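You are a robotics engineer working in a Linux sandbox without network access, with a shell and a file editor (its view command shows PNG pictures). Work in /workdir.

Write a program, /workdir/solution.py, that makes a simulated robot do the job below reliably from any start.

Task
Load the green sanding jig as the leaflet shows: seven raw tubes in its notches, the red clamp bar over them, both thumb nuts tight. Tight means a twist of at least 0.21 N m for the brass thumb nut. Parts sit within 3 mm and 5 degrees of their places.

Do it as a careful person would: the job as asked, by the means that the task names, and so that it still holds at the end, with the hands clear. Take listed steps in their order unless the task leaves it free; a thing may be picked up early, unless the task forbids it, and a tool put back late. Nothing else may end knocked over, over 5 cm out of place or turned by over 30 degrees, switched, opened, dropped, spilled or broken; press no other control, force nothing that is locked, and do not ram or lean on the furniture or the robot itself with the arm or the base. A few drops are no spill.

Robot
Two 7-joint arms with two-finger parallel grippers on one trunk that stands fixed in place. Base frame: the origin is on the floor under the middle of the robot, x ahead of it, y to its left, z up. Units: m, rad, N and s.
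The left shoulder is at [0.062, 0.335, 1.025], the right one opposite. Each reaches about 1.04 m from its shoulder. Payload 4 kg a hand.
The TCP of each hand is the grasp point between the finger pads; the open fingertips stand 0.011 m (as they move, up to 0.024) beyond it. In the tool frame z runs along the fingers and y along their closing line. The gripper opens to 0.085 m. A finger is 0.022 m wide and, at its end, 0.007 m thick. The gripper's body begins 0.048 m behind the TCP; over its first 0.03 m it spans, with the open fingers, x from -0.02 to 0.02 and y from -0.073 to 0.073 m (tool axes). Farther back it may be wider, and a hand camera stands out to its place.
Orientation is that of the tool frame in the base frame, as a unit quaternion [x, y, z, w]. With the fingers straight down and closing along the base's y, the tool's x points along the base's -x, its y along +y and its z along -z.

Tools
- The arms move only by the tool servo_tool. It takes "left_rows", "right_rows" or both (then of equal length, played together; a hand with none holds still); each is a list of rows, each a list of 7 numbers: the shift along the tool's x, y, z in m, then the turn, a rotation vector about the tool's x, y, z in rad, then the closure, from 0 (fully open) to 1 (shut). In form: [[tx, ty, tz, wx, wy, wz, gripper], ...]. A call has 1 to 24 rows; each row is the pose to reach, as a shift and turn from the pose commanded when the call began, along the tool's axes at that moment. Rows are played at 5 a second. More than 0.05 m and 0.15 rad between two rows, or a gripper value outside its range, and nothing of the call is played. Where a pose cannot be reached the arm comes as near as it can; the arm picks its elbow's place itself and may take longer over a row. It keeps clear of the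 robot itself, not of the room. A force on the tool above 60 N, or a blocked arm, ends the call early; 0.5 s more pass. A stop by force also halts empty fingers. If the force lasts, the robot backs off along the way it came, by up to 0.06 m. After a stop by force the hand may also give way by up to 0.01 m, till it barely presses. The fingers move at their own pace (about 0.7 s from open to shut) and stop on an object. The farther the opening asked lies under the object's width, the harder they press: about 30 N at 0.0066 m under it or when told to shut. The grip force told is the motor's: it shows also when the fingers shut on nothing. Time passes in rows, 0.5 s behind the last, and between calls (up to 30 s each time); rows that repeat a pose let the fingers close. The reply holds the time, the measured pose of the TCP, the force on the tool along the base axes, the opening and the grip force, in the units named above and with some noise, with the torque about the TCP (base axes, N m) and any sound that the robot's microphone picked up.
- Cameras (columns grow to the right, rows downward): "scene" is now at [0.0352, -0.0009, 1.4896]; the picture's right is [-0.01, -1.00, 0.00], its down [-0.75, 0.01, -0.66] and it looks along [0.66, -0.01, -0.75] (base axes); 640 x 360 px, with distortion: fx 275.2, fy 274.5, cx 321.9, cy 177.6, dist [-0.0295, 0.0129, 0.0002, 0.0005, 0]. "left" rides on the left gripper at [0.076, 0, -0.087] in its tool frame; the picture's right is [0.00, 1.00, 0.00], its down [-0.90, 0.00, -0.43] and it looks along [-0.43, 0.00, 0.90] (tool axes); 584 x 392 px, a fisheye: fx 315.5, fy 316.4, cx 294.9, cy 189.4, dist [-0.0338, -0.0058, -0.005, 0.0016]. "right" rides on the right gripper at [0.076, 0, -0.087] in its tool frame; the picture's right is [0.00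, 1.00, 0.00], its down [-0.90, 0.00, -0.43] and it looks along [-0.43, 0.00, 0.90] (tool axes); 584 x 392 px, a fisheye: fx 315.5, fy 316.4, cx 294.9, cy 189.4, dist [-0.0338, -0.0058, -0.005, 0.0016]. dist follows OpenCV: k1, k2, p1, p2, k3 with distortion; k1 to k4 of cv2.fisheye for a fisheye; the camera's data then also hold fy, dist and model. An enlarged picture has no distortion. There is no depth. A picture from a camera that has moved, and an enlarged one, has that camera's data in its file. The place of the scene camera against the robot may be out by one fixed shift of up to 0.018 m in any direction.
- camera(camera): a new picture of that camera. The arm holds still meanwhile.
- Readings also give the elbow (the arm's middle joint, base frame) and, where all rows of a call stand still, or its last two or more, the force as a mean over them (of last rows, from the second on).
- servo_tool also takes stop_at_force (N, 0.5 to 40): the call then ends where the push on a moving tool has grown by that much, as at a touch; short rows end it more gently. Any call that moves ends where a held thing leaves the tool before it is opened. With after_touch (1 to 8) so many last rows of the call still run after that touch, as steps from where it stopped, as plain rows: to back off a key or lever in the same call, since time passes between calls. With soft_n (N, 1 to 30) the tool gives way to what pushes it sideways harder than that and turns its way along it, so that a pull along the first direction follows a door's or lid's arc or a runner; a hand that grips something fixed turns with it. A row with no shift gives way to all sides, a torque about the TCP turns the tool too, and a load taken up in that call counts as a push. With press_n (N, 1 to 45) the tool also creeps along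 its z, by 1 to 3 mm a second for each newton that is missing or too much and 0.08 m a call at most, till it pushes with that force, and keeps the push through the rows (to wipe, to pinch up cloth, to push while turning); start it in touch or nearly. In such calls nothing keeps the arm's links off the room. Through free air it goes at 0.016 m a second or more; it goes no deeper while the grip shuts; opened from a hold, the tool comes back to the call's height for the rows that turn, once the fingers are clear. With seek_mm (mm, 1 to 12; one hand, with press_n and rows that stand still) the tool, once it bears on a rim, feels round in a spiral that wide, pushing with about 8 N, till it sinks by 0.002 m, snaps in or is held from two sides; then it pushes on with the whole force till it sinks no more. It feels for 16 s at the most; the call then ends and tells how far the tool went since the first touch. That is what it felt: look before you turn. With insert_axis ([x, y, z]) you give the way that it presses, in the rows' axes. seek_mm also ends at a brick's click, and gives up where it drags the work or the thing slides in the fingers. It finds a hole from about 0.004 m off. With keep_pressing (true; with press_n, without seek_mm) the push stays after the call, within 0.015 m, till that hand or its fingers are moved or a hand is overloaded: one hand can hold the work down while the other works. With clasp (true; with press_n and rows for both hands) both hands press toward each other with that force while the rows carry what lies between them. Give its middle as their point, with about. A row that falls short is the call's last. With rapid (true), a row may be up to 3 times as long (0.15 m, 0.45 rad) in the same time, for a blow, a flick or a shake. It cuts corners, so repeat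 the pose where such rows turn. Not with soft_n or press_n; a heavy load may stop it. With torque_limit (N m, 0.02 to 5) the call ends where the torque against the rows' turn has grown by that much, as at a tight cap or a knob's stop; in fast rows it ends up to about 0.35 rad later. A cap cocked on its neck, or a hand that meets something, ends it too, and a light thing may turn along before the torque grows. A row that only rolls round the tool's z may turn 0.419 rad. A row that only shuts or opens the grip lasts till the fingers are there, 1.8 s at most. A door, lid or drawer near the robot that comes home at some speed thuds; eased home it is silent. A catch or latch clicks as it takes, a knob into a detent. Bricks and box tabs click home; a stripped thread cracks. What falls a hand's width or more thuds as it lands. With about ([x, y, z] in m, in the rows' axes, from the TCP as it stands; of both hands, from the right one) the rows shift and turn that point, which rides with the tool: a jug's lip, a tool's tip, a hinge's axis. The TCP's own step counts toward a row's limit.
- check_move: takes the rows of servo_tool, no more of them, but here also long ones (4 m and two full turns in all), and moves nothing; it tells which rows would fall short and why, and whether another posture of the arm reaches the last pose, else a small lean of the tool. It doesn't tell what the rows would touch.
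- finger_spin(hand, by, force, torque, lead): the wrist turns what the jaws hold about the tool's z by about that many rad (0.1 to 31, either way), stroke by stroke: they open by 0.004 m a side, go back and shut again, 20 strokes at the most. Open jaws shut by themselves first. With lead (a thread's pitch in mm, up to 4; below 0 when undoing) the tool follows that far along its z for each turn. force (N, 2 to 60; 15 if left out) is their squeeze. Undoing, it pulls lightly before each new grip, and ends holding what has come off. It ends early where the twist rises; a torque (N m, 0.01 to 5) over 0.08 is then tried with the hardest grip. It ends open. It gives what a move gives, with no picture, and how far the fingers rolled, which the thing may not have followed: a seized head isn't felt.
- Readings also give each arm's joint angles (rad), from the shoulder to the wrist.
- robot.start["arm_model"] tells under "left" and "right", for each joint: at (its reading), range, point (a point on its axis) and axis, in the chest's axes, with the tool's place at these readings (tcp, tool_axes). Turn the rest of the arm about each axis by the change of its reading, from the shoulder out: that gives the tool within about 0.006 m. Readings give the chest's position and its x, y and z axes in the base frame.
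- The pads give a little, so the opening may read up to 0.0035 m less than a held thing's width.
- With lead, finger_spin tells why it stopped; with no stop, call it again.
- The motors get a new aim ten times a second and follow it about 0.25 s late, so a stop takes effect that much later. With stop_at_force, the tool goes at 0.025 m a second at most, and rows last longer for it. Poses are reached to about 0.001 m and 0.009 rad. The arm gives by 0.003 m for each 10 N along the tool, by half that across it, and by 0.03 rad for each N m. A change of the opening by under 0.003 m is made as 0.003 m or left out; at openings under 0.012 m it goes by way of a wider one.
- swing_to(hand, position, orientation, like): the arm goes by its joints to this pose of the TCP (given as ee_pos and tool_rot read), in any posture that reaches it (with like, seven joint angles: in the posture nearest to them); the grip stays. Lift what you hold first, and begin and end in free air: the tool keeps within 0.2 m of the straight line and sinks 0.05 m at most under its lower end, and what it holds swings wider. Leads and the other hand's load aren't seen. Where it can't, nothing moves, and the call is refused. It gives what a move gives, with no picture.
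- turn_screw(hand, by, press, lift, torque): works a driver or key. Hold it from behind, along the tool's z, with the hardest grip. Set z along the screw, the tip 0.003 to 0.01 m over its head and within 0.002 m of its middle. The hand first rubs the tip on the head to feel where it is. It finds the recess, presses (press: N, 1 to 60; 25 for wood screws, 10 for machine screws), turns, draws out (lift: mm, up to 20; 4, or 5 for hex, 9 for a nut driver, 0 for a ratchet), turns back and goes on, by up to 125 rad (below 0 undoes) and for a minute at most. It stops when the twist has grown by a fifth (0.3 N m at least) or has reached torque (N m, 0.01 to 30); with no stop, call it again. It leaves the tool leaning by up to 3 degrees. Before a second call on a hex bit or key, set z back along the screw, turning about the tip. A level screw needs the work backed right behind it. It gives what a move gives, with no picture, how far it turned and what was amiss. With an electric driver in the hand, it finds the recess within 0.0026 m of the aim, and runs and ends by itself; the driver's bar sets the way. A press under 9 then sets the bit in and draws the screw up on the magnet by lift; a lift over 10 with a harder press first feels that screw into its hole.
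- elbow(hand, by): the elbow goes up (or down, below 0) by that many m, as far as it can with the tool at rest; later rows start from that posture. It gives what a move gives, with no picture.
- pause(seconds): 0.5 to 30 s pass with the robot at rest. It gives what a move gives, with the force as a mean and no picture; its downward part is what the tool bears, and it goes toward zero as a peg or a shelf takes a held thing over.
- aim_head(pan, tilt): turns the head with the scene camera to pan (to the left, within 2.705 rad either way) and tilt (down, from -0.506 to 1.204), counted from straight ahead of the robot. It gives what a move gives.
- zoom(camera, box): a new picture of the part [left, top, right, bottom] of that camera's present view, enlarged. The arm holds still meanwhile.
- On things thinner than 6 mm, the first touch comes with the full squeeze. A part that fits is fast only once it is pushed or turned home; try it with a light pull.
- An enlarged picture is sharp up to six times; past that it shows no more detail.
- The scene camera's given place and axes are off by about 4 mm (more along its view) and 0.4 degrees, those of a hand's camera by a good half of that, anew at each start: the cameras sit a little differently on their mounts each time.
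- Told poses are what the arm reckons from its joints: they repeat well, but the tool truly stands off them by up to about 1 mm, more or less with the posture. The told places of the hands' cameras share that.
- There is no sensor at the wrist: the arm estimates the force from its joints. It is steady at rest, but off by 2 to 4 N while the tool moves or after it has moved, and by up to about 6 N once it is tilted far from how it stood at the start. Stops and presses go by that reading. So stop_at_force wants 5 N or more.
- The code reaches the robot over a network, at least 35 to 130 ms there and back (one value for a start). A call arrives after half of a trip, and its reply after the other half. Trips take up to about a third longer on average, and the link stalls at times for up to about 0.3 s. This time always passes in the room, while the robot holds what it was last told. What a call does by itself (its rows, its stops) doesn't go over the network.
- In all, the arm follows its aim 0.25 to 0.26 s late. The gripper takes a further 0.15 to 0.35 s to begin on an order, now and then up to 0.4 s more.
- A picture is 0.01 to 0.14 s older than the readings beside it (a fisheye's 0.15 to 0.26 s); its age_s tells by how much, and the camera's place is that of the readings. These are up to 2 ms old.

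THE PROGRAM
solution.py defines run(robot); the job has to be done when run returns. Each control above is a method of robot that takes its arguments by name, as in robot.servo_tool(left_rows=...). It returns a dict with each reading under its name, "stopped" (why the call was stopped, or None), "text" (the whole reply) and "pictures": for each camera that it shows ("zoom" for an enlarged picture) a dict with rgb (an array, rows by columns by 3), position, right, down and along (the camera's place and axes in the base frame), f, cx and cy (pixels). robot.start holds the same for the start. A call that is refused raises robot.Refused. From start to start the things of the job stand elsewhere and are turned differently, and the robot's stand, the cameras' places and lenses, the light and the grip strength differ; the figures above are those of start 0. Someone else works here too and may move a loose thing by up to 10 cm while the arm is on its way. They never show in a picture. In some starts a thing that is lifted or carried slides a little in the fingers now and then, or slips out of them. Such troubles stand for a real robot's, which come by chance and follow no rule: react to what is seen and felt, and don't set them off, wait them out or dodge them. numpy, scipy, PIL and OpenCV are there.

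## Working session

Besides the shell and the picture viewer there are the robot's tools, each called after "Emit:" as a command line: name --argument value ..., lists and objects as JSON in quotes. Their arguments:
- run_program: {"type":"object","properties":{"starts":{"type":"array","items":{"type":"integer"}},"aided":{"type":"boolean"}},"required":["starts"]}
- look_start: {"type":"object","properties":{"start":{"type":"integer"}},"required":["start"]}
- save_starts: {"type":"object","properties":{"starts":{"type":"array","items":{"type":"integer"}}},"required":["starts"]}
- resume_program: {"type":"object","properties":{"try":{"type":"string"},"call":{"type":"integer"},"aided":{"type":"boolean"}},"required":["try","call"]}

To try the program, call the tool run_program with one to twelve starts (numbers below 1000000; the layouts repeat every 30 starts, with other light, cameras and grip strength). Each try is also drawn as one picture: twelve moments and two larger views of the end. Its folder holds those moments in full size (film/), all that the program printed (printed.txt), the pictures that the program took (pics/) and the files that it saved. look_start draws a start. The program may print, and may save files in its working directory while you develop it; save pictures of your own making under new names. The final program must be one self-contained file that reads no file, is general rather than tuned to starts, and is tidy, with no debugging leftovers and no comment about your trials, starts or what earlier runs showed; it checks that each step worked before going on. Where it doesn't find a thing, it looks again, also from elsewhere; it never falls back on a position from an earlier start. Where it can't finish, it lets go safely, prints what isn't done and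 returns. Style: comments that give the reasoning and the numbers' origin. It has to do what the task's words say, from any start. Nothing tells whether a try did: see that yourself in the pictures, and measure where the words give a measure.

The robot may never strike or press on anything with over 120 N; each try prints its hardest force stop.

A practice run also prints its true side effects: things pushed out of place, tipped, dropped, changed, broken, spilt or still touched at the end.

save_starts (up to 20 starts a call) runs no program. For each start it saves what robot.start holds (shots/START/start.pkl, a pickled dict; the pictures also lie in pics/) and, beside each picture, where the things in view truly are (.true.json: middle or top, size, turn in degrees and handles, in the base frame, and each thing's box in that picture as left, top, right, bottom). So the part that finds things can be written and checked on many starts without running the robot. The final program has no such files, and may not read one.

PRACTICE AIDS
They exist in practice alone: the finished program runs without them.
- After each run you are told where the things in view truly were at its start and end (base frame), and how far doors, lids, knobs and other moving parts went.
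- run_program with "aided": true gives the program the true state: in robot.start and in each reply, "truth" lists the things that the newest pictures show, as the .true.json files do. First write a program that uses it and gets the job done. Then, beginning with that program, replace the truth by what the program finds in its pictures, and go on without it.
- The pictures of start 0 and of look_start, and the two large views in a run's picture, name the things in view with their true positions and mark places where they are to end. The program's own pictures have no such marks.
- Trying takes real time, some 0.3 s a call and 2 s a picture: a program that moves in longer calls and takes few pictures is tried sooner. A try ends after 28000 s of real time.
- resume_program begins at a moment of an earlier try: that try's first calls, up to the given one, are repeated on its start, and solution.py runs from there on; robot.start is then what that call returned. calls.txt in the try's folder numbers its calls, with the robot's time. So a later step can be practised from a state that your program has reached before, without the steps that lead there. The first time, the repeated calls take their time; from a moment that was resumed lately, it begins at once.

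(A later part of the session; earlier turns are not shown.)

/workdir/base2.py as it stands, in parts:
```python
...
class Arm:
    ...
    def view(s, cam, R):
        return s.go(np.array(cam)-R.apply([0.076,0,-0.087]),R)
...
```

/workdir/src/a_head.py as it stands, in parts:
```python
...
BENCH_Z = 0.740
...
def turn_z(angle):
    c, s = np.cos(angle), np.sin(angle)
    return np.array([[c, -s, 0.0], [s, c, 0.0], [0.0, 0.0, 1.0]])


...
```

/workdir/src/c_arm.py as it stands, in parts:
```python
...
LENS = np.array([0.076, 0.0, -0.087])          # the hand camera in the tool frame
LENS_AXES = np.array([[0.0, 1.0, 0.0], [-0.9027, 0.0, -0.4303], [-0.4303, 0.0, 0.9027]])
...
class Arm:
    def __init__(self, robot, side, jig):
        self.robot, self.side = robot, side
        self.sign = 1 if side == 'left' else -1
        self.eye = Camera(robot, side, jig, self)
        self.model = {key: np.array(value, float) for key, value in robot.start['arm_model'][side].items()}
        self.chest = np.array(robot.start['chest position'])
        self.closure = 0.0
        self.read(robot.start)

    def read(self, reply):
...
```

Emit:
run_program --starts '[0,1,6,11,12,16,18,21,23,24,27,29]' --aided true

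```text
start 0: the program ran to its end; ended at 73 s after 51 calls; force stops 0; side effects: none; picture: runs/016_start0/film.png
truly, at the start (base frame, m): raw tube middle [0.706, -0.374, 0.762], turned -2.0 degrees; raw tube middle [0.707, -0.343, 0.762], turned -2.0 degrees; raw tube middle [0.709, -0.312, 0.762], turned -2.0 degrees; raw tube middle [0.71, -0.281, 0.762], turned -2.0 degrees; raw tube middle [0.711, -0.25, 0.762], turned -2.0 degrees; raw tube middle [0.712, -0.219, 0.762], turned -2.0 degrees; raw tube middle [0.714, -0.188, 0.762], turned -2.0 degrees; red clamp bar middle [0.755, 0.157, 0.746], turned 2.0 degrees; brass thumb nut middle [0.584, 0.228, 0.748], turned -80.0 degrees; brass thumb nut middle [0.708, 0.257, 0.748], turned -104.0 degrees; long wooden cradle middle [0.71, -0.281, 0.751], turned -2.0 degrees
truly, at the end (base frame, m): raw tube middle [0.706, -0.374, 0.762], turned -2.0 degrees; raw tube middle [0.707, -0.343, 0.762], turned -2.0 degrees; raw tube middle [0.709, -0.312, 0.762], turned -2.0 degrees; raw tube middle [0.71, -0.281, 0.762], turned -2.0 degrees; raw tube middle [0.711, -0.25, 0.762], turned -2.0 degrees; raw tube middle [0.712, -0.219, 0.762], turned -2.0 degrees; raw tube middle [0.714, -0.188, 0.762], turned -2.0 degrees; red clamp bar middle [0.755, 0.157, 0.746], turned 2.0 degrees; brass thumb nut middle [0.584, 0.228, 0.748], turned -80.0 degrees; brass thumb nut middle [0.708, 0.257, 0.748], turned -104.0 degrees; long wooden cradle middle [0.71, -0.281, 0.751], turned -2.0 degrees
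0.7120000000000003 -0.03599999999999959 [0.725, -0.022000000000000002, 0]
[0.25 0.37 0.27 2.8  2.66 1.48]

start 1: the program ran to its end; ended at 69 s after 50 calls; force stops 0; side effects: none; picture: runs/016_start1/film.png
truly, at the start (base frame, m): raw tube middle [0.661, -0.327, 0.762], turned -3.0 degrees; raw tube middle [0.663, -0.296, 0.762], turned -3.0 degrees; raw tube middle [0.664, -0.265, 0.762], turned -3.0 degrees; raw tube middle [0.665, -0.234, 0.762], turned -3.0 degrees; raw tube middle [0.61, 0.1, 0.758], turned -96.0 degrees; raw tube middle [0.668, -0.172, 0.762], turned -3.0 degrees; raw tube middle [0.669, -0.141, 0.762], turned -3.0 degrees; red clamp bar middle [0.66, 0.195, 0.746], turned -179.0 degrees; brass thumb nut middle [0.593, 0.355, 0.748], turned 20.0 degrees; brass thumb nut middle [0.528, 0.277, 0.748], turned 109.0 degrees; long wooden cradle middle [0.665, -0.234, 0.751], turned -3.0 degrees
truly, at the end (base frame, m): raw tube middle [0.661, -0.327, 0.762], turned -3.0 degrees; raw tube middle [0.663, -0.296, 0.762], turned -3.0 degrees; raw tube middle [0.664, -0.265, 0.762], turned -3.0 degrees; raw tube middle [0.665, -0.234, 0.762], turned -3.0 degrees; raw tube middle [0.61, 0.1, 0.758], turned -96.0 degrees; raw tube middle [0.668, -0.172, 0.762], turned -3.0 degrees; raw tube middle [0.669, -0.141, 0.762], turned -3.0 degrees; red clamp bar middle [0.66, 0.195, 0.746], turned -179.0 degrees; brass thumb nut middle [0.593, 0.355, 0.748], turned 20.0 degrees; brass thumb nut middle [0.528, 0.277, 0.748], turned 109.0 degrees; long wooden cradle middle [0.665, -0.234, 0.751], turned -3.0 degrees
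0.6800000000000003 0.03000000000000047 [0.685, 0.028, 0]
[0.34 0.35 0.45 3.43 2.82 1.97]

start 6: the program ran to its end; ended at 73 s after 52 calls; force stops 0; side effects: none; picture: runs/016_start6/film.png
truly, at the start (base frame, m): raw tube middle [0.685, -0.323, 0.762], turned 0.0 degrees; raw tube middle [0.685, -0.292, 0.762], turned 0.0 degrees; raw tube middle [0.685, -0.261, 0.762], turned 0.0 degrees; raw tube middle [0.685, -0.23, 0.762], turned 0.0 degrees; raw tube middle [0.712, -0.356, 0.746], turned 178.0 degrees; raw tube middle [0.685, -0.168, 0.762], turned 0.0 degrees; raw tube middle [0.634, 0.07, 0.759], turned -103.0 degrees; red clamp bar middle [0.614, 0.227, 0.746], turned 27.0 degrees; brass thumb nut middle [0.785, 0.244, 0.748], turned -134.0 degrees; brass thumb nut middle [0.578, 0.331, 0.748], turned 83.0 degrees; long wooden cradle middle [0.685, -0.23, 0.751], turned 0.0 degrees
truly, at the end (base frame, m): raw tube middle [0.685, -0.323, 0.762], turned 0.0 degrees; raw tube middle [0.685, -0.292, 0.762], turned 0.0 degrees; raw tube middle [0.685, -0.261, 0.762], turned 0.0 degrees; raw tube middle [0.685, -0.23, 0.762], turned 0.0 degrees; raw tube middle [0.712, -0.356, 0.746], turned 178.0 degrees; raw tube middle [0.685, -0.168, 0.762], turned 0.0 degrees; raw tube middle [0.634, 0.07, 0.759], turned -103.0 degrees; red clamp bar middle [0.614, 0.227, 0.746], turned 27.0 degrees; brass thumb nut middle [0.785, 0.244, 0.748], turned -134.0 degrees; brass thumb nut middle [0.578, 0.331, 0.748], turned 83.0 degrees; long wooden cradle middle [0.685, -0.23, 0.751], turned 0.0 degrees
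0.6720000000000003 0.022000000000000464 [0.685, 0.028, 0]
[0.55 0.27 0.46 3.16 2.7  2.02]

start 11: the program ran to its end; ended at 72 s after 50 calls; force stops 0; side effects: none; picture: runs/016_start11/film.png
truly, at the start (base frame, m): raw tube middle [0.685, -0.273, 0.762], turned 0.0 degrees; raw tube middle [0.685, -0.242, 0.762], turned 0.0 degrees; raw tube middle [0.685, -0.211, 0.762], turned 0.0 degrees; raw tube middle [0.645, -0.149, 0.762], turned 180.0 degrees; raw tube middle [0.733, 0.164, 0.758], turned -74.0 degrees; raw tube middle [0.685, -0.118, 0.762], turned 0.0 degrees; raw tube middle [0.685, -0.087, 0.762], turned 0.0 degrees; red clamp bar middle [0.618, 0.262, 0.746], turned -17.0 degrees; brass thumb nut middle [0.562, 0.348, 0.748], turned -9.0 degrees; brass thumb nut middle [0.721, 0.352, 0.748], turned 100.0 degrees; long wooden cradle middle [0.685, -0.18, 0.751], turned 0.0 degrees; leaflet middle [0.919, 0.078, 0.885], turned -90.0 degrees
truly, at the end (base frame, m): raw tube middle [0.685, -0.273, 0.762], turned 0.0 degrees; raw tube middle [0.685, -0.242, 0.762], turned 0.0 degrees; raw tube middle [0.685, -0.211, 0.762], turned 0.0 degrees; raw tube middle [0.645, -0.149, 0.762], turned 180.0 degrees; raw tube middle [0.733, 0.164, 0.758], turned -74.0 degrees; raw tube middle [0.685, -0.118, 0.762], turned 0.0 degrees; raw tube middle [0.685, -0.087, 0.762], turned 0.0 degrees; red clamp bar middle [0.618, 0.262, 0.746], turned -17.0 degrees; brass thumb nut middle [0.562, 0.348, 0.748], turned -9.0 degrees; brass thumb nut middle [0.721, 0.352, 0.748], turned 100.0 degrees; long wooden cradle middle [0.685, -0.18, 0.751], turned 0.0 degrees
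0.6680000000000003 0.0680000000000005 [0.685, 0.078, 0]
[0.36 0.32 0.34 2.04 2.15 2.02]

start 12: the program ran to its end; ended at 78 s after 51 calls; force stops 0; side effects: none; picture: runs/016_start12/film.png
truly, at the start (base frame, m): raw tube middle [0.676, -0.236, 0.762], turned 2.0 degrees; raw tube middle [0.675, -0.205, 0.762], turned 2.0 degrees; raw tube middle [0.674, -0.174, 0.762], turned 2.0 degrees; raw tube middle [0.672, -0.143, 0.762], turned 2.0 degrees; raw tube middle [0.671, -0.112, 0.762], turned 2.0 degrees; raw tube middle [0.67, -0.081, 0.762], turned 2.0 degrees; raw tube middle [0.739, 0.18, 0.759], turned -60.0 degrees; red clamp bar middle [0.757, 0.311, 0.746], turned 0.0 degrees; brass thumb nut middle [0.649, 0.425, 0.748], turned -64.0 degrees; brass thumb nut middle [0.835, 0.371, 0.748], turned 141.0 degrees; long wooden cradle middle [0.672, -0.143, 0.751], turned 2.0 degrees
truly, at the end (base frame, m): raw tube middle [0.676, -0.236, 0.762], turned 2.0 degrees; raw tube middle [0.675, -0.205, 0.762], turned 2.0 degrees; raw tube middle [0.674, -0.174, 0.762], turned 2.0 degrees; raw tube middle [0.672, -0.143, 0.762], turned 2.0 degrees; raw tube middle [0.671, -0.112, 0.762], turned 2.0 degrees; raw tube middle [0.67, -0.081, 0.762], turned 2.0 degrees; raw tube middle [0.739, 0.18, 0.759], turned -60.0 degrees; red clamp bar middle [0.757, 0.311, 0.746], turned 0.0 degrees; brass thumb nut middle [0.649, 0.425, 0.748], turned -64.0 degrees; brass thumb nut middle [0.835, 0.371, 0.748], turned 141.0 degrees; long wooden cradle middle [0.672, -0.143, 0.751], turned 2.0 degrees
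0.7180000000000003 0.14000000000000057 [0.725, 0.128, 0]
[0.41 0.43 0.32 2.11 2.24 2.23]

start 16: the program ran to its end; ended at 76 s after 51 calls; force stops 0; side effects: none; picture: runs/016_start16/film.png
truly, at the start (base frame, m): raw tube middle [0.763, -0.307, 0.746], turned 4.0 degrees; raw tube middle [0.675, -0.251, 0.762], turned 1.0 degrees; raw tube middle [0.674, -0.22, 0.762], turned 1.0 degrees; raw tube middle [0.673, -0.189, 0.762], turned 1.0 degrees; raw tube middle [0.672, -0.158, 0.762], turned 1.0 degrees; raw tube middle [0.672, -0.127, 0.762], turned 1.0 degrees; raw tube middle [0.671, -0.096, 0.762], turned 1.0 degrees; red clamp bar middle [0.629, 0.291, 0.746], turned -3.0 degrees; brass thumb nut middle [0.664, 0.349, 0.748], turned 99.0 degrees; brass thumb nut middle [0.544, 0.376, 0.748], turned 58.0 degrees; long wooden cradle middle [0.673, -0.189, 0.751], turned 1.0 degrees
truly, at the end (base frame, m): raw tube middle [0.763, -0.307, 0.746], turned 4.0 degrees; raw tube middle [0.675, -0.251, 0.762], turned 1.0 degrees; raw tube middle [0.674, -0.22, 0.762], turned 1.0 degrees; raw tube middle [0.673, -0.189, 0.762], turned 1.0 degrees; raw tube middle [0.672, -0.158, 0.762], turned 1.0 degrees; raw tube middle [0.672, -0.127, 0.762], turned 1.0 degrees; raw tube middle [0.671, -0.096, 0.762], turned 1.0 degrees; red clamp bar middle [0.629, 0.291, 0.746], turned -3.0 degrees; brass thumb nut middle [0.664, 0.349, 0.748], turned 99.0 degrees; brass thumb nut middle [0.544, 0.376, 0.748], turned 58.0 degrees; long wooden cradle middle [0.673, -0.189, 0.751], turned 1.0 degrees
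0.6620000000000003 0.08200000000000052 [0.685, 0.078, 0]
[0.41 0.35 0.42 1.99 2.18 2.43]

start 18: the program ran to its end; ended at 78 s after 52 calls; force stops 0; side effects: none; picture: runs/016_start18/film.png
truly, at the start (base frame, m): raw tube middle [0.686, -0.33, 0.762], turned 2.0 degrees; raw tube middle [0.685, -0.299, 0.762], turned 2.0 degrees; raw tube middle [0.684, -0.268, 0.762], turned 2.0 degrees; raw tube middle [0.682, -0.237, 0.762], turned 2.0 degrees; raw tube middle [0.681, -0.206, 0.762], turned 2.0 degrees; raw tube middle [0.65, 0.098, 0.757], turned -46.0 degrees; raw tube middle [0.636, -0.147, 0.762], turned -177.0 degrees; red clamp bar middle [0.651, 0.199, 0.746], turned 1.0 degrees; brass thumb nut middle [0.693, 0.255, 0.748], turned -115.0 degrees; brass thumb nut middle [0.608, 0.252, 0.748], turned 122.0 degrees; long wooden cradle middle [0.682, -0.237, 0.751], turned 2.0 degrees
truly, at the end (base frame, m): raw tube middle [0.686, -0.33, 0.762], turned 2.0 degrees; raw tube middle [0.685, -0.299, 0.762], turned 2.0 degrees; raw tube middle [0.684, -0.268, 0.762], turned 2.0 degrees; raw tube middle [0.682, -0.237, 0.762], turned 2.0 degrees; raw tube middle [0.681, -0.206, 0.762], turned 2.0 degrees; raw tube middle [0.65, 0.098, 0.757], turned -46.0 degrees; raw tube middle [0.636, -0.147, 0.762], turned -177.0 degrees; red clamp bar middle [0.651, 0.199, 0.746], turned 1.0 degrees; brass thumb nut middle [0.693, 0.255, 0.748], turned -115.0 degrees; brass thumb nut middle [0.608, 0.252, 0.748], turned 122.0 degrees; long wooden cradle middle [0.682, -0.237, 0.751], turned 2.0 degrees
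0.6700000000000003 0.020000000000000462 [0.685, 0.028, 0]
[0.41 0.37 0.35 2.31 1.65 2.64]

start 21: the program ran to its end; ended at 73 s after 51 calls; force stops 0; side effects: none; picture: runs/016_start21/film.png
truly, at the start (base frame, m): raw tube middle [0.685, -0.373, 0.762], turned 0.0 degrees; raw tube middle [0.685, -0.342, 0.762], turned 0.0 degrees; raw tube middle [0.685, -0.311, 0.762], turned 0.0 degrees; raw tube middle [0.685, -0.28, 0.762], turned 0.0 degrees; raw tube middle [0.617, 0.005, 0.757], turned 85.0 degrees; raw tube middle [0.685, -0.218, 0.762], turned 0.0 degrees; raw tube middle [0.715, -0.019, 0.756], turned 79.0 degrees; red clamp bar middle [0.675, 0.158, 0.746], turned -2.0 degrees; brass thumb nut middle [0.571, 0.249, 0.748], turned -78.0 degrees; brass thumb nut middle [0.699, 0.219, 0.748], turned -117.0 degrees; long wooden cradle middle [0.685, -0.28, 0.751], turned 0.0 degrees
truly, at the end (base frame, m): raw tube middle [0.685, -0.373, 0.762], turned 0.0 degrees; raw tube middle [0.685, -0.342, 0.762], turned 0.0 degrees; raw tube middle [0.685, -0.311, 0.762], turned 0.0 degrees; raw tube middle [0.685, -0.28, 0.762], turned 0.0 degrees; raw tube middle [0.617, 0.005, 0.757], turned 85.0 degrees; raw tube middle [0.685, -0.218, 0.762], turned 0.0 degrees; raw tube middle [0.715, -0.019, 0.756], turned 79.0 degrees; red clamp bar middle [0.675, 0.158, 0.746], turned -2.0 degrees; brass thumb nut middle [0.571, 0.249, 0.748], turned -78.0 degrees; brass thumb nut middle [0.699, 0.219, 0.748], turned -117.0 degrees; long wooden cradle middle [0.685, -0.28, 0.751], turned 0.0 degrees
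0.6680000000000003 -0.029999999999999583 [0.685, -0.022000000000000002, 0]
[0.38 0.38 0.69 2.38 2.11 2.66]

start 23: the program ran to its end; ended at 82 s after 53 calls; force stops 0; side effects: none; picture: runs/016_start23/film.png
truly, at the start (base frame, m): raw tube middle [0.672, -0.375, 0.762], turned -1.0 degrees; raw tube middle [0.672, -0.344, 0.762], turned -1.0 degrees; raw tube middle [0.673, -0.313, 0.762], turned -1.0 degrees; raw tube middle [0.674, -0.282, 0.762], turned -1.0 degrees; raw tube middle [0.674, -0.251, 0.762], turned -1.0 degrees; raw tube middle [0.77, -0.017, 0.756], turned -91.0 degrees; raw tube middle [0.635, 0.069, 0.757], turned 120.0 degrees; red clamp bar middle [0.637, 0.172, 0.746], turned -4.0 degrees; brass thumb nut middle [0.662, 0.263, 0.748], turned 133.0 degrees; brass thumb nut middle [0.837, 0.239, 0.748], turned -22.0 degrees; long wooden cradle middle [0.674, -0.282, 0.751], turned -1.0 degrees
truly, at the end (base frame, m): raw tube middle [0.672, -0.375, 0.762], turned -1.0 degrees; raw tube middle [0.672, -0.344, 0.762], turned -1.0 degrees; raw tube middle [0.673, -0.313, 0.762], turned -1.0 degrees; raw tube middle [0.674, -0.282, 0.762], turned -1.0 degrees; raw tube middle [0.674, -0.251, 0.762], turned -1.0 degrees; raw tube middle [0.77, -0.017, 0.756], turned -91.0 degrees; raw tube middle [0.635, 0.069, 0.757], turned 120.0 degrees; red clamp bar middle [0.637, 0.172, 0.746], turned -4.0 degrees; brass thumb nut middle [0.662, 0.263, 0.748], turned 133.0 degrees; brass thumb nut middle [0.837, 0.239, 0.748], turned -22.0 degrees; long wooden cradle middle [0.674, -0.282, 0.751], turned -1.0 degrees
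0.6820000000000003 -0.005999999999999561 [0.685, -0.022000000000000002, 0]
[0.81 0.29 0.71 2.76 1.99 2.19]

start 24: the program ran to its end; ended at 71 s after 50 calls; force stops 0; side effects: none; picture: runs/016_start24/film.png
truly, at the start (base frame, m): raw tube middle [0.662, -0.438, 0.762], turned -2.0 degrees; raw tube middle [0.663, -0.407, 0.762], turned -2.0 degrees; raw tube middle [0.664, -0.376, 0.762], turned -2.0 degrees; raw tube middle [0.666, -0.345, 0.762], turned -2.0 degrees; raw tube middle [0.667, -0.314, 0.762], turned -2.0 degrees; raw tube middle [0.668, -0.283, 0.762], turned -2.0 degrees; raw tube middle [0.682, -0.221, 0.746], turned 2.0 degrees; red clamp bar middle [0.647, 0.094, 0.746], turned 1.0 degrees; brass thumb nut middle [0.728, 0.222, 0.748], turned 67.0 degrees; brass thumb nut middle [0.833, 0.17, 0.748], turned -2.0 degrees; long wooden cradle middle [0.666, -0.345, 0.751], turned -2.0 degrees
truly, at the end (base frame, m): raw tube middle [0.662, -0.438, 0.762], turned -2.0 degrees; raw tube middle [0.663, -0.407, 0.762], turned -2.0 degrees; raw tube middle [0.664, -0.376, 0.762], turned -2.0 degrees; raw tube middle [0.666, -0.345, 0.762], turned -2.0 degrees; raw tube middle [0.667, -0.314, 0.762], turned -2.0 degrees; raw tube middle [0.668, -0.283, 0.762], turned -2.0 degrees; raw tube middle [0.682, -0.221, 0.746], turned 2.0 degrees; red clamp bar middle [0.647, 0.094, 0.746], turned 1.0 degrees; brass thumb nut middle [0.728, 0.222, 0.748], turned 67.0 degrees; brass thumb nut middle [0.833, 0.17, 0.748], turned -2.0 degrees; long wooden cradle middle [0.666, -0.345, 0.751], turned -2.0 degrees
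0.6660000000000003 -0.06199999999999961 [0.685, -0.07200000000000001, 0]
[0.34 0.3  0.42 2.06 2.85 2.69]

start 27: the program ran to its end; ended at 74 s after 51 calls; force stops 0; side effects: none; picture: runs/016_start27/film.png
truly, at the start (base frame, m): raw tube middle [0.685, -0.323, 0.762], turned 0.0 degrees; raw tube middle [0.738, -0.359, 0.746], turned -1.0 degrees; raw tube middle [0.685, -0.261, 0.762], turned 0.0 degrees; raw tube middle [0.685, -0.23, 0.762], turned 0.0 degrees; raw tube middle [0.685, -0.199, 0.762], turned 0.0 degrees; raw tube middle [0.685, -0.168, 0.762], turned 0.0 degrees; raw tube middle [0.685, -0.137, 0.762], turned 0.0 degrees; red clamp bar middle [0.662, 0.331, 0.746], turned 8.0 degrees; brass thumb nut middle [0.76, 0.223, 0.748], turned 35.0 degrees; brass thumb nut middle [0.574, 0.221, 0.748], turned -84.0 degrees; long wooden cradle middle [0.685, -0.23, 0.751], turned 0.0 degrees
truly, at the end (base frame, m): raw tube middle [0.685, -0.323, 0.762], turned 0.0 degrees; raw tube middle [0.738, -0.359, 0.746], turned -1.0 degrees; raw tube middle [0.685, -0.261, 0.762], turned 0.0 degrees; raw tube middle [0.685, -0.23, 0.762], turned 0.0 degrees; raw tube middle [0.685, -0.199, 0.762], turned 0.0 degrees; raw tube middle [0.685, -0.168, 0.762], turned 0.0 degrees; raw tube middle [0.685, -0.137, 0.762], turned 0.0 degrees; red clamp bar middle [0.662, 0.331, 0.746], turned 8.0 degrees; brass thumb nut middle [0.76, 0.223, 0.748], turned 35.0 degrees; brass thumb nut middle [0.574, 0.221, 0.748], turned -84.0 degrees; long wooden cradle middle [0.685, -0.23, 0.751], turned 0.0 degrees
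0.6860000000000003 0.03000000000000047 [0.685, 0.028, 0]
[0.38 0.38 0.37 2.31 2.57 2.39]

start 29: the program ran to its end; ended at 73 s after 51 calls; force stops 0; side effects: none; picture: runs/016_start29/film.png
truly, at the start (base frame, m): raw tube middle [0.671, -0.228, 0.762], turned 1.0 degrees; raw tube middle [0.647, -0.019, 0.746], turned 1.0 degrees; raw tube middle [0.67, -0.166, 0.762], turned 1.0 degrees; raw tube middle [0.669, -0.135, 0.762], turned 1.0 degrees; raw tube middle [0.669, -0.104, 0.762], turned 1.0 degrees; raw tube middle [0.668, -0.073, 0.762], turned 1.0 degrees; raw tube middle [0.627, 0.182, 0.759], turned -102.0 degrees; red clamp bar middle [0.675, 0.308, 0.746], turned -2.0 degrees; brass thumb nut middle [0.644, 0.401, 0.748], turned -141.0 degrees; brass thumb nut middle [0.731, 0.422, 0.748], turned 173.0 degrees; long wooden cradle middle [0.669, -0.135, 0.751], turned 1.0 degrees
truly, at the end (base frame, m): raw tube middle [0.671, -0.228, 0.762], turned 1.0 degrees; raw tube middle [0.647, -0.019, 0.746], turned 1.0 degrees; raw tube middle [0.67, -0.166, 0.762], turned 1.0 degrees; raw tube middle [0.669, -0.135, 0.762], turned 1.0 degrees; raw tube middle [0.669, -0.104, 0.762], turned 1.0 degrees; raw tube middle [0.668, -0.073, 0.762], turned 1.0 degrees; raw tube middle [0.627, 0.182, 0.759], turned -102.0 degrees; red clamp bar middle [0.675, 0.308, 0.746], turned -2.0 degrees; brass thumb nut middle [0.644, 0.401, 0.748], turned -141.0 degrees; brass thumb nut middle [0.731, 0.422, 0.748], turned 173.0 degrees
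0.6900000000000003 0.12600000000000056 [0.685, 0.128, 0]
[0.3  0.31 0.45 2.86 1.74 2.11]
```

```bash
cd /workdir
cat > src/b_cam.py <<'E'


# ------------------------------------------------------------------------------- cameras
def block(x, y, z):
    """Corners of a box with these ranges."""
    return np.array(list(itertools.product(x, y, z)), float)


def ring(radius, count):
    angles = (np.arange(count) + 0.5) * 2 * np.pi / count
    return radius * np.c_[np.cos(angles), np.sin(angles), np.zeros(count)]


def grid(x, y, z, step):
    """A level raster of points; rows go with x and columns with y."""
    return np.stack(np.meshgrid(np.arange(*x, step), np.arange(*y, step), [z], indexing='ij'), -1)[:, :, 0]


class Camera:
    """One camera with its own mounting error and its own idea of where the jig stands."""

    def __init__(self, robot, name, raw, jig, arm=None):
        self.robot, self.name, self.raw, self.arm = robot, name, raw, arm
        # x, y and turn of the jig in the base frame; shift and turn of the true camera in its own axes
        self.setting = np.r_[jig, np.zeros(6)]
        self.grey = None

    @property
    def jig(self):
        return self.setting[:3]

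    def told(self, picture):
        """Place and axes (base frame) that the robot reckons for a picture."""
        axes = np.array([picture['right'], picture['down'], picture['along']])
        if self.arm is None:
            return np.array(picture['position']), axes
        # The hand camera's place is taken from the TCP reading, which the moves go by too.
        return self.arm.told_position + LENS @ LENS_AXES.T @ axes, axes

    def place(self, told, setting=None):
        """The true place and axes, in the jig's frame, for a told place and axes."""
        position, axes = told
        setting = self.setting if setting is None else setting
        position = position + setting[3:6] @ axes - [setting[0], setting[1], BENCH_Z]
        return position @ turn_z(setting[2]), cv2.Rodrigues(setting[6:])[0] @ axes @ turn_z(setting[2])

    def look(self, points):
        """An enlarged picture of the part of the view that holds these points."""
        if self.arm is None:
            told = self.told(self.raw)
        else:
            tool = self.arm.told_rotation
            told = self.arm.told_position + tool.apply(LENS), tool.apply(LENS_AXES)
        position, axes = self.place(told)
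        local = (np.asarray(points) - position) @ axes.T
        slope = local[:, :2] / local[:, 2:]
        height, width = self.raw['rgb'].shape[:2]
        if self.arm is not None:               # a fisheye's pixels go with the angle
            slope[:, 1] = np.minimum(slope[:, 1], 0.15)
            size = np.linalg.norm(slope, axis=1, keepdims=True) + 1e-9
            slope *= np.arctan(size) / size
        pixels = slope * self.raw['f'] + [self.raw['cx'], self.raw['cy']]
        middle = (pixels.max(0) + pixels.min(0)) / 2
        half = np.clip(np.ptp(pixels, axis=0) / 2 + 8, np.array([width, height]) / 12, [width / 2, height / 2])
        middle = np.clip(middle, half, [width, height] - half)
        box = [int(v) for v in np.r_[middle - half, middle + half]]
        picture = self.robot.zoom(camera=self.name, box=box)['pictures']['zoom']
        return View(self, self.told(picture), picture['rgb'], picture['f'], [picture['cx'], picture['cy']])


class View:
    """An enlarged picture, which is a plain pinhole image."""

    def __init__(self, camera, told, rgb, f, centre):
        self.camera, self.told, self.f, self.centre = camera, told, f, np.array(centre)
        self.log = np.log(cv2.GaussianBlur(np.float32(rgb), (0, 0), 0.8) + 4)
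        self.tint = self.log[..., :2] - self.log[..., 1:]      # log R/G and log G/B: the same in light and shade
        # The fingers fill a hand camera's picture from 0.09 rad below its axis on.
        self.last_row = rgb.shape[0] - 1 if camera.arm is None else min(rgb.shape[0] - 1, centre[1] + 0.09 * f)
        self.maps = {}

    @property
    def eye(self):
        return self.camera.place(self.told)[0]

    def project(self, points, setting=None):
        position, axes = self.camera.place(self.told, setting)
        local = (points - position) @ axes.T
        return local[..., :2] / local[..., 2:] * self.f + self.centre

    def pick(self, image, pixels):
        """The image's values at these pixels; NaN where the picture shows nothing of use."""
        flat = np.float32(pixels).reshape(len(pixels), -1, 2)
        values = cv2.remap(image, flat, None, cv2.INTER_LINEAR, borderValue=(np.nan,) * 3)
        values[flat[..., 1] > self.last_row] = np.nan
        return values.reshape(pixels.shape[:-1] + image.shape[2:])

    def likeness(self, stuff):
        if stuff not in self.maps:
            self.maps[stuff] = np.float32(likeness(self, stuff))
        return self.maps[stuff]


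def likeness(view, stuff):
    if stuff == 'pale':
        return view.log[..., 0]
    grey = view.camera.grey if view.camera.grey is not None else np.median(view.tint, axis=(0, 1))
    a, b = np.moveaxis(view.tint - grey, -1, 0)
    if stuff == 'green':
        return np.clip(-a / 0.35, 0, 1)


class Outline:
    """Marks along a closed line that a view should show as the edge of some stuff."""

    def __init__(self, view, stuff, corners, pixels, spacing=0.005):
        self.view, self.image = view, view.likeness(stuff)
        if cv2.contourArea(np.float32(pixels), True) < 0:
            corners = corners[::-1]
        points, ways = [], []
        for a, b in zip(corners, np.roll(corners, -1, axis=0)):
            length = np.linalg.norm(b - a)
            count = int(length / spacing) + 1
            points += [a + (b - a) * (i + 0.5) / count for i in range(count)]
            ways += [(b - a) / length] * count
        self.points, self.ways = np.array(points), np.array(ways)

    def search(self, project, reach):
        """Find, across the line at each mark, where the stuff ends most sharply."""
        pixels = project(self.view, self.points)
        along = project(self.view, self.points + 1e-4 * self.ways) - pixels
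        along /= np.linalg.norm(along, axis=1, keepdims=True)
        self.outward = along[:, ::-1] * [1, -1]
        self.scale = np.linalg.norm(project.world(self.points) - self.view.eye, axis=1).mean() / self.view.f
        soft = max(1.2, 0.0004 / self.scale)                   # pixels: above the lens blur
        half, span = int(5 * soft), int(2 * reach / self.scale) + 1
        across = np.arange(-span - half, span + half + 1) / 2
        spots = (pixels[:, None, None] + across[:, None, None] * self.outward[:, None, None]
                 + np.array([-1.2, 0, 1.2])[:, None] * soft * along[:, None, None])
        profile = self.view.pick(self.image, spots).mean(2)
        offsets = np.arange(-half, half + 1) / 2
        kernel = -offsets * np.exp(-0.5 * (offsets / soft) ** 2)
        fall = np.lib.stride_tricks.sliding_window_view(profile, len(kernel), axis=1) @ (kernel / kernel[:half].sum())
        self.seen = np.isfinite(fall[:, span])
        fall = np.nan_to_num(fall)
        best = fall.argmax(1)
        inner = np.clip(best, 1, 2 * span - 1)
        left, peak, right = (fall[np.arange(len(fall)), inner + k] for k in (-1, 0, 1))
        shift = (inner - span + np.clip(0.5 * (left - right) / (left - 2 * peak + right - 1e-9), -1, 1)) / 2
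        self.edge = pixels + shift[:, None] * self.outward
        self.strength = np.where(self.seen & (best == inner), np.clip(peak / 0.2 - 0.6, 0, 1), 0)

    def misses(self, project):
        return ((project(self.view, self.points) - self.edge) * self.outward).sum(1) * self.scale


def fit(outlines, projector, guess, spread, reaches):
    """Shift the values till the outlines lie on the pictures' edges, searching ever closer.
    spread is how far each value may plausibly lie from its guess."""
    values, spread = np.array(guess, float), np.array(spread, float)

    def misses(values):
        return np.concatenate([outline.misses(projector(values)) for outline in outlines])

    for reach in reaches:
        for outline in outlines:
            outline.search(projector(values), reach)
        strength = np.concatenate([outline.strength for outline in outlines])
        miss = misses(values)
        slopes = np.stack([misses(values + nudge) - miss for nudge in np.diag(spread) * 1e-3], 1) * 1e3
        change = np.zeros(len(values))
        for tolerance in (reach, reach / 2, reach / 4, reach / 4):      # stray edges lose their say
            weight = strength / (1 + ((miss + slopes @ change) / tolerance) ** 2) / EDGE_NOISE ** 2
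            change = np.linalg.solve(slopes.T * weight @ slopes + np.eye(len(values)),
                                     (guess - values) / spread - slopes.T * weight @ miss)
        values += change * spread
    return values


EDGE_NOISE = 0.0015
PLATE = block((-0.158, 0.158), (-0.128, 0.128), (0, 0.010))
LABEL = block((-0.0472, -0.0308), (-0.0553, 0.0553), (0.0102,))
BOLTS = [ring(0.0062, 6) + [x, y, 0.0145] for x in (-0.039, 0.137) for y in (-0.116, 0.116)]


def silhouette(view, stuff, corners, pixels):
    order = cv2.convexHull(np.float32(pixels), returnPoints=False)[:, 0]
    return Outline(view, stuff, corners[order], pixels[order])


def spot_jig(view, x, y, turns):
    """Move the camera's idea of the jig to the best plate-sized green patch in this range."""
    step, half = 0.002, np.array([0.158, 0.128])
    best = (-np.inf,)
    template = np.pad(np.ones(np.int32(2 * half / step), np.float32), 10, constant_values=-1)
    for turn in turns:
        points = grid(np.add(x, [-0.18, 0.18]), np.add(y, [-0.15, 0.15]), 0.010, step) @ turn_z(turn).T
        green = np.nan_to_num(view.pick(view.likeness('green'), view.project(points)) - 0.4)
        score = cv2.matchTemplate(green, template, cv2.TM_CCORR)
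        at = np.add(np.unravel_index(score.argmax(), score.shape), np.array(template.shape) // 2)
        if score.max() > best[0]:
            best = score.max(), points[tuple(at)], turn
    view.camera.setting[:3] += np.r_[(turn_z(view.camera.jig[2]) @ best[1])[:2], best[2]]
    return best[0] * step ** 2


class Setting:
    def __init__(self, values):
        self.values = values

    def __call__(self, view, points):
        return view.project(points, self.values)

    def world(self, points):
        return points


def calibrate(camera, views):
    shift = 0.004 if camera.arm else 0.012
    spread = [0.05, 0.05, 0.05] + [shift] * 3 + [0.006] * 3
    plates = [silhouette(view, 'green', PLATE, view.project(PLATE)) for view in views]
    marks = [silhouette(view, 'pale', mark, view.project(mark)) for view in views for mark in BOLTS + [LABEL]]
    camera.setting = fit(plates, Setting, camera.setting, spread, (0.010, 0.006))
    print_ = camera.setting.copy()
    camera.setting = fit(marks + (plates if USE_PLATE else []), Setting, camera.setting, spread, (0.004, 0.003, 0.002, 0.0015))
    return print_, plates, marks
USE_PLATE = True
E
sed -i 's/self.eye = Camera(robot, side, jig, self)/self.eye = Camera(robot, side, robot.start["pictures"][side], jig, self)/' src/c_arm.py
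cat > vis.py <<'E'
import glob,pickle,sys,time
exec(''.join(open(f).read() for f in sorted(glob.glob('src/[a-k]_*.py'))))
np.set_printoptions(suppress=True,linewidth=170,precision=2)
STARTS=[0,1,6,11,12,16,18,21,23,24,27,29]
def load(s,run='016'):
    D=pickle.load(open(f'runs/{run}_start{s}/collect.pkl','rb'))
    cams={n:Camera(None,n,None,[0.7,0,0],None if n=='scene' else True) for n in('scene','left','right')}
    V=[]
    for d in D['log']:
        rgb=cv2.imdecode(d['rgb'],1); v=View(cams[d['cam']],d['told'],rgb,d['f'],d['centre']); v.tag=d['tag']; v.rgb=rgb; v.thing=d.get('thing'); v.truth=d['truth']; V.append(v)
    return D,cams,V
def draw(v,outlines,project,k=1):
    im=cv2.resize(np.uint8(255*(v.rgb/255.)**0.7),None,fx=k,fy=k,interpolation=cv2.INTER_CUBIC)
    for o in outlines:
        if o.view is not v: continue
        for p,e,s,seen in zip(project(v,o.points),o.edge,o.strength,o.seen):
            if not seen: continue
            cv2.circle(im,tuple(np.int32((p+.5)*k)),1,(0,0,255),-1)
            if s>0: cv2.circle(im,tuple(np.int32((e+.5)*k)),1,(255,int(255*s),0),-1)
    return im
def save(ims,n,name='tmp/m.png'):
    h=max(i.shape[0] for i in ims);w=max(i.shape[1] for i in ims)
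    W=np.zeros((h*((len(ims)+n-1)//n),w*n,3),np.uint8)
    for k,i in enumerate(ims):
        if i.ndim==2: i=np.repeat(np.uint8(np.clip(np.nan_to_num(i),0,1)*255)[...,None],3,2)
        W[k//n*h:k//n*h+i.shape[0],k%n*w:k%n*w+i.shape[1]]=i
    cv2.imwrite(name,W[...,::-1])
E
cat > t5.py <<'E'
exec(open('vis.py').read())
for USE_PLATE in (True,False):
  E=[]
  for s in STARTS:
    D,cams,V=load(s); t=time.time()
    a=spot_jig(V[0],(-0.2,0.2),(-0.25,0.25),np.radians(np.arange(-12,13,3))); c0=cams['scene'].jig.copy()
    _,pl,mk=calibrate(cams['scene'],[V[1]])
    line=f'{s} {a:.3f} {(c0-D["jig"])*1000}'
    for n in('right','left'):
        vs=[v for v in V if v.camera.name==n and v.tag=='cal']
        cams[n].setting[:3]=c0
        a=spot_jig(vs[0],(-0.04,0.04),(-0.04,0.04),[0])
        s1,pl,mk=calibrate(cams[n],vs)
        m=np.concatenate([o.misses(Setting(cams[n].setting))[o.strength>0.5] for o in mk])
        e=(cams[n].setting-np.r_[D['jig'],np.zeros(6)])*1000; E.append(e)
        line+=f'\n   {n[0]} {a:.3f} {e} pre {(s1-cams[n].setting)[:6]*1000} n {len(m)} med {np.median(abs(m))*1000:.2f}'
    if USE_PLATE: print(line,'%.1f'%(time.time()-t))
  print(np.mean(E,0),np.std(E,0))
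E
python t5.py
```

```text
0 0.020 [ -9. -16.   0.]
   r 0.017 [ 9.8  -0.27 -3.71 -1.88  1.02  4.11 -0.71 -3.64 -3.71] pre [ 2.36 -1.78  0.87  3.99  1.54 -0.12] n 308 med 0.24
   l 0.016 [ 9.26  1.04  4.11  1.18  2.53 -0.65 -1.21  1.96  4.56] pre [ 2.31  1.62  0.74 -3.66  1.86  0.23] n 336 med 0.23 0.4
1 0.017 [-3.  2.  0.]
   r 0.013 [-1.28 -0.28 -0.51  1.39 -1.31 -1.64 -1.29 -1.35 -0.49] pre [ 1.38 -2.1  -2.63  4.58  2.29  0.63] n 325 med 0.34
   l 0.013 [-1.79  0.76  0.46  2.87  0.83 -0.16 -0.99  3.76  3.16] pre [ 1.05  2.02  2.19 -4.15  2.01  0.37] n 323 med 0.27 0.4
6 0.017 [-9. -8.  0.]
   r 0.013 [-1.57 -0.59  4.65  0.18  2.5  -3.38 -5.55 -1.05  3.13] pre [ 2.02 -1.63 -2.23  4.52  1.27  0.22] n 235 med 0.34
   l 0.014 [-0.94  1.28 -1.29 -2.19  0.85 -2.7   6.54 -2.03 -1.76] pre [ 4.45 -0.94 -3.17 -1.52 -0.67  0.4 ] n 270 med 0.33 0.4
11 0.019 [-13. -10.   0.]
   r 0.014 [-0.72  1.11 -0.36  0.88  1.39 -3.83  2.83  2.66  1.13] pre [ 1.63 -2.26 -3.03  4.25  2.31  0.54] n 326 med 0.27
   l 0.014 [ 0.42  1.03  0.76 -1.99  2.8  -1.86 -1.9  -2.83 -1.85] pre [ 4.2  -0.27 -0.67 -0.61 -0.05  0.16] n 312 med 0.34 0.4
12 0.016 [-5. 12.  0.]
   r 0.014 [12.83 -1.89 -4.09  5.28  3.07 -4.25  2.08 15.91 -3.97] pre [ 0.35  0.42  3.05  5.3  -0.1   1.87] n 125 med 0.28
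   l 0.014 [11.31  2.42  3.09 -2.52  3.39 -3.37 -0.06 -0.8   0.88] pre [-0.45  0.52  0.51 -0.78  0.37  0.31] n 151 med 0.25 0.4
16 0.018 [-19.   4.   0.]
   r 0.015 [-60.99  -0.98  -1.37   1.38  -2.04  -3.68  -3.63  -4.07  -3.1 ] pre [-0.1   0.1   0.1   0.03 -0.27 -0.07] n 1 med 0.95
   l 0.015 [-1.23 -0.11 -0.15  1.04 -0.18 -1.38 -2.75  2.83 -4.94] pre [ 1.11  1.98  2.28 -4.77  1.96  0.35] n 332 med 0.22 0.4
18 0.020 [-11.  -8.   0.]
   r 0.014 [-1.65 -2.18 -3.8  -0.67 -0.64 -0.25 -1.68 -3.49 -6.07] pre [ 1.8  -1.9  -3.91  4.53  1.59  0.15] n 317 med 0.32
   l 0.014 [-2.56  1.92  4.86  5.5   1.53  5.11 -6.93 22.49  9.7 ] pre [ 1.03  1.2  -0.3  -4.37  0.36 -1.18] n 277 med 0.27 0.4
21 0.013 [-15. -10.   0.]
   r 0.010 [-1.84 -1.86 -0.52  0.03  0.7  -6.66 -0.96 -2.05  0.56] pre [ 2.13 -1.76 -1.91  5.08  1.42  0.14] n 332 med 0.29
   l 0.011 [-0.99  0.35 -0.45  0.44  3.54  1.51  1.47  0.33 -2.21] pre [ 2.48  0.9   0.07 -0.81  0.81  0.21] n 236 med 0.38 0.4
23 0.013 [-7. 14.  0.]
   r 0.012 [-1.11 -0.09  1.49  0.32  2.07 -2.11  2.05  1.13  4.39] pre [ 1.4  -2.35 -2.93  4.17  2.53  0.51] n 315 med 0.25
   l 0.012 [-1.24  0.01  0.08 -0.78  1.54  3.63 -0.14  0.64  0.46] pre [ 2.04  1.87  0.97 -2.54  2.06  0.52] n 301 med 0.23 0.4
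24 0.023 [-19.   8.   0.]
   r 0.017 [-1.25 -0.16 -0.61 -0.59  1.73 -2.99  4.12 -3.95  0.12] pre [ 2.56 -0.65 -0.69  2.1   0.77  0.24] n 317 med 0.13
   l 0.016 [-1.46  0.15  2.07  7.05  1.27  2.78  3.36 16.42 -1.59] pre [ 1.21  1.26  2.83 -4.91  0.79 -0.93] n 289 med 0.44 0.4
27 0.022 [-3.  2.  0.]
   r 0.017 [-1.14  0.31 -1.2  -1.77 -0.76 -1.05  3.26 -1.98  1.71] pre [ 0.83 -2.35 -2.55  3.4   2.64  0.18] n 325 med 0.23
   l 0.017 [-1.05  0.08  0.74  1.21  1.68 -3.18 -0.36  0.76  1.48] pre [ 1.39  2.16  1.84 -4.68  2.32  0.11] n 324 med 0.21 0.4
29 0.017 [ 9. -2.  0.]
   r 0.014 [-0.76  0.6   1.48  1.65  2.99 -2.48  0.5  -0.03  1.74] pre [ 2.32 -0.92  0.31  1.64  1.22  0.39] n 219 med 0.32
   l 0.014 [59.86  0.83 -0.68  2.27 -3.6  -0.62  3.87  4.2  -0.21] pre [ 0.07 -0.12 -0.38 -0.31 -0.26 -0.06] n 8 med 0.46 0.4
[ 0.83  0.14  0.21  0.84  1.12 -1.21  0.08  1.91  0.13] [18.02  1.1   2.35  2.4   1.75  2.82  3.08  6.7   3.41]
[ 0.69  0.14 -0.27  0.73  1.35 -0.8  -2.44  1.72  0.17] [18.8   0.77  2.6   1.98  2.02  2.8   3.29  7.11  2.86]
```

```bash
cd /workdir; cat > t6.py <<'E'
exec(open('vis.py').read())
ims=[]
for s,n in ((12,'right'),(24,'left')):
    D,cams,V=load(s)
    vs=[v for v in V if v.camera.name==n and v.tag=='cal']
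    cams[n].setting[:3]=D['jig']; 
    if s==12: cams[n].setting[0]=0.735
    s1,pl,mk=calibrate(cams[n],vs); print(cams[n].setting*1000)
    for v in (vs[0],vs[3]): ims+=[draw(v,pl+mk,Setting(cams[n].setting)),v.likeness('green')]
save(ims,4)
E
python t6.py
```

```text
[736.94 125.12  -6.86   1.42   4.65  -3.42  -0.65   0.25  -8.33]
[683.51 -71.84   1.94   7.27   1.18   2.75   3.84  17.3   -1.75]
```

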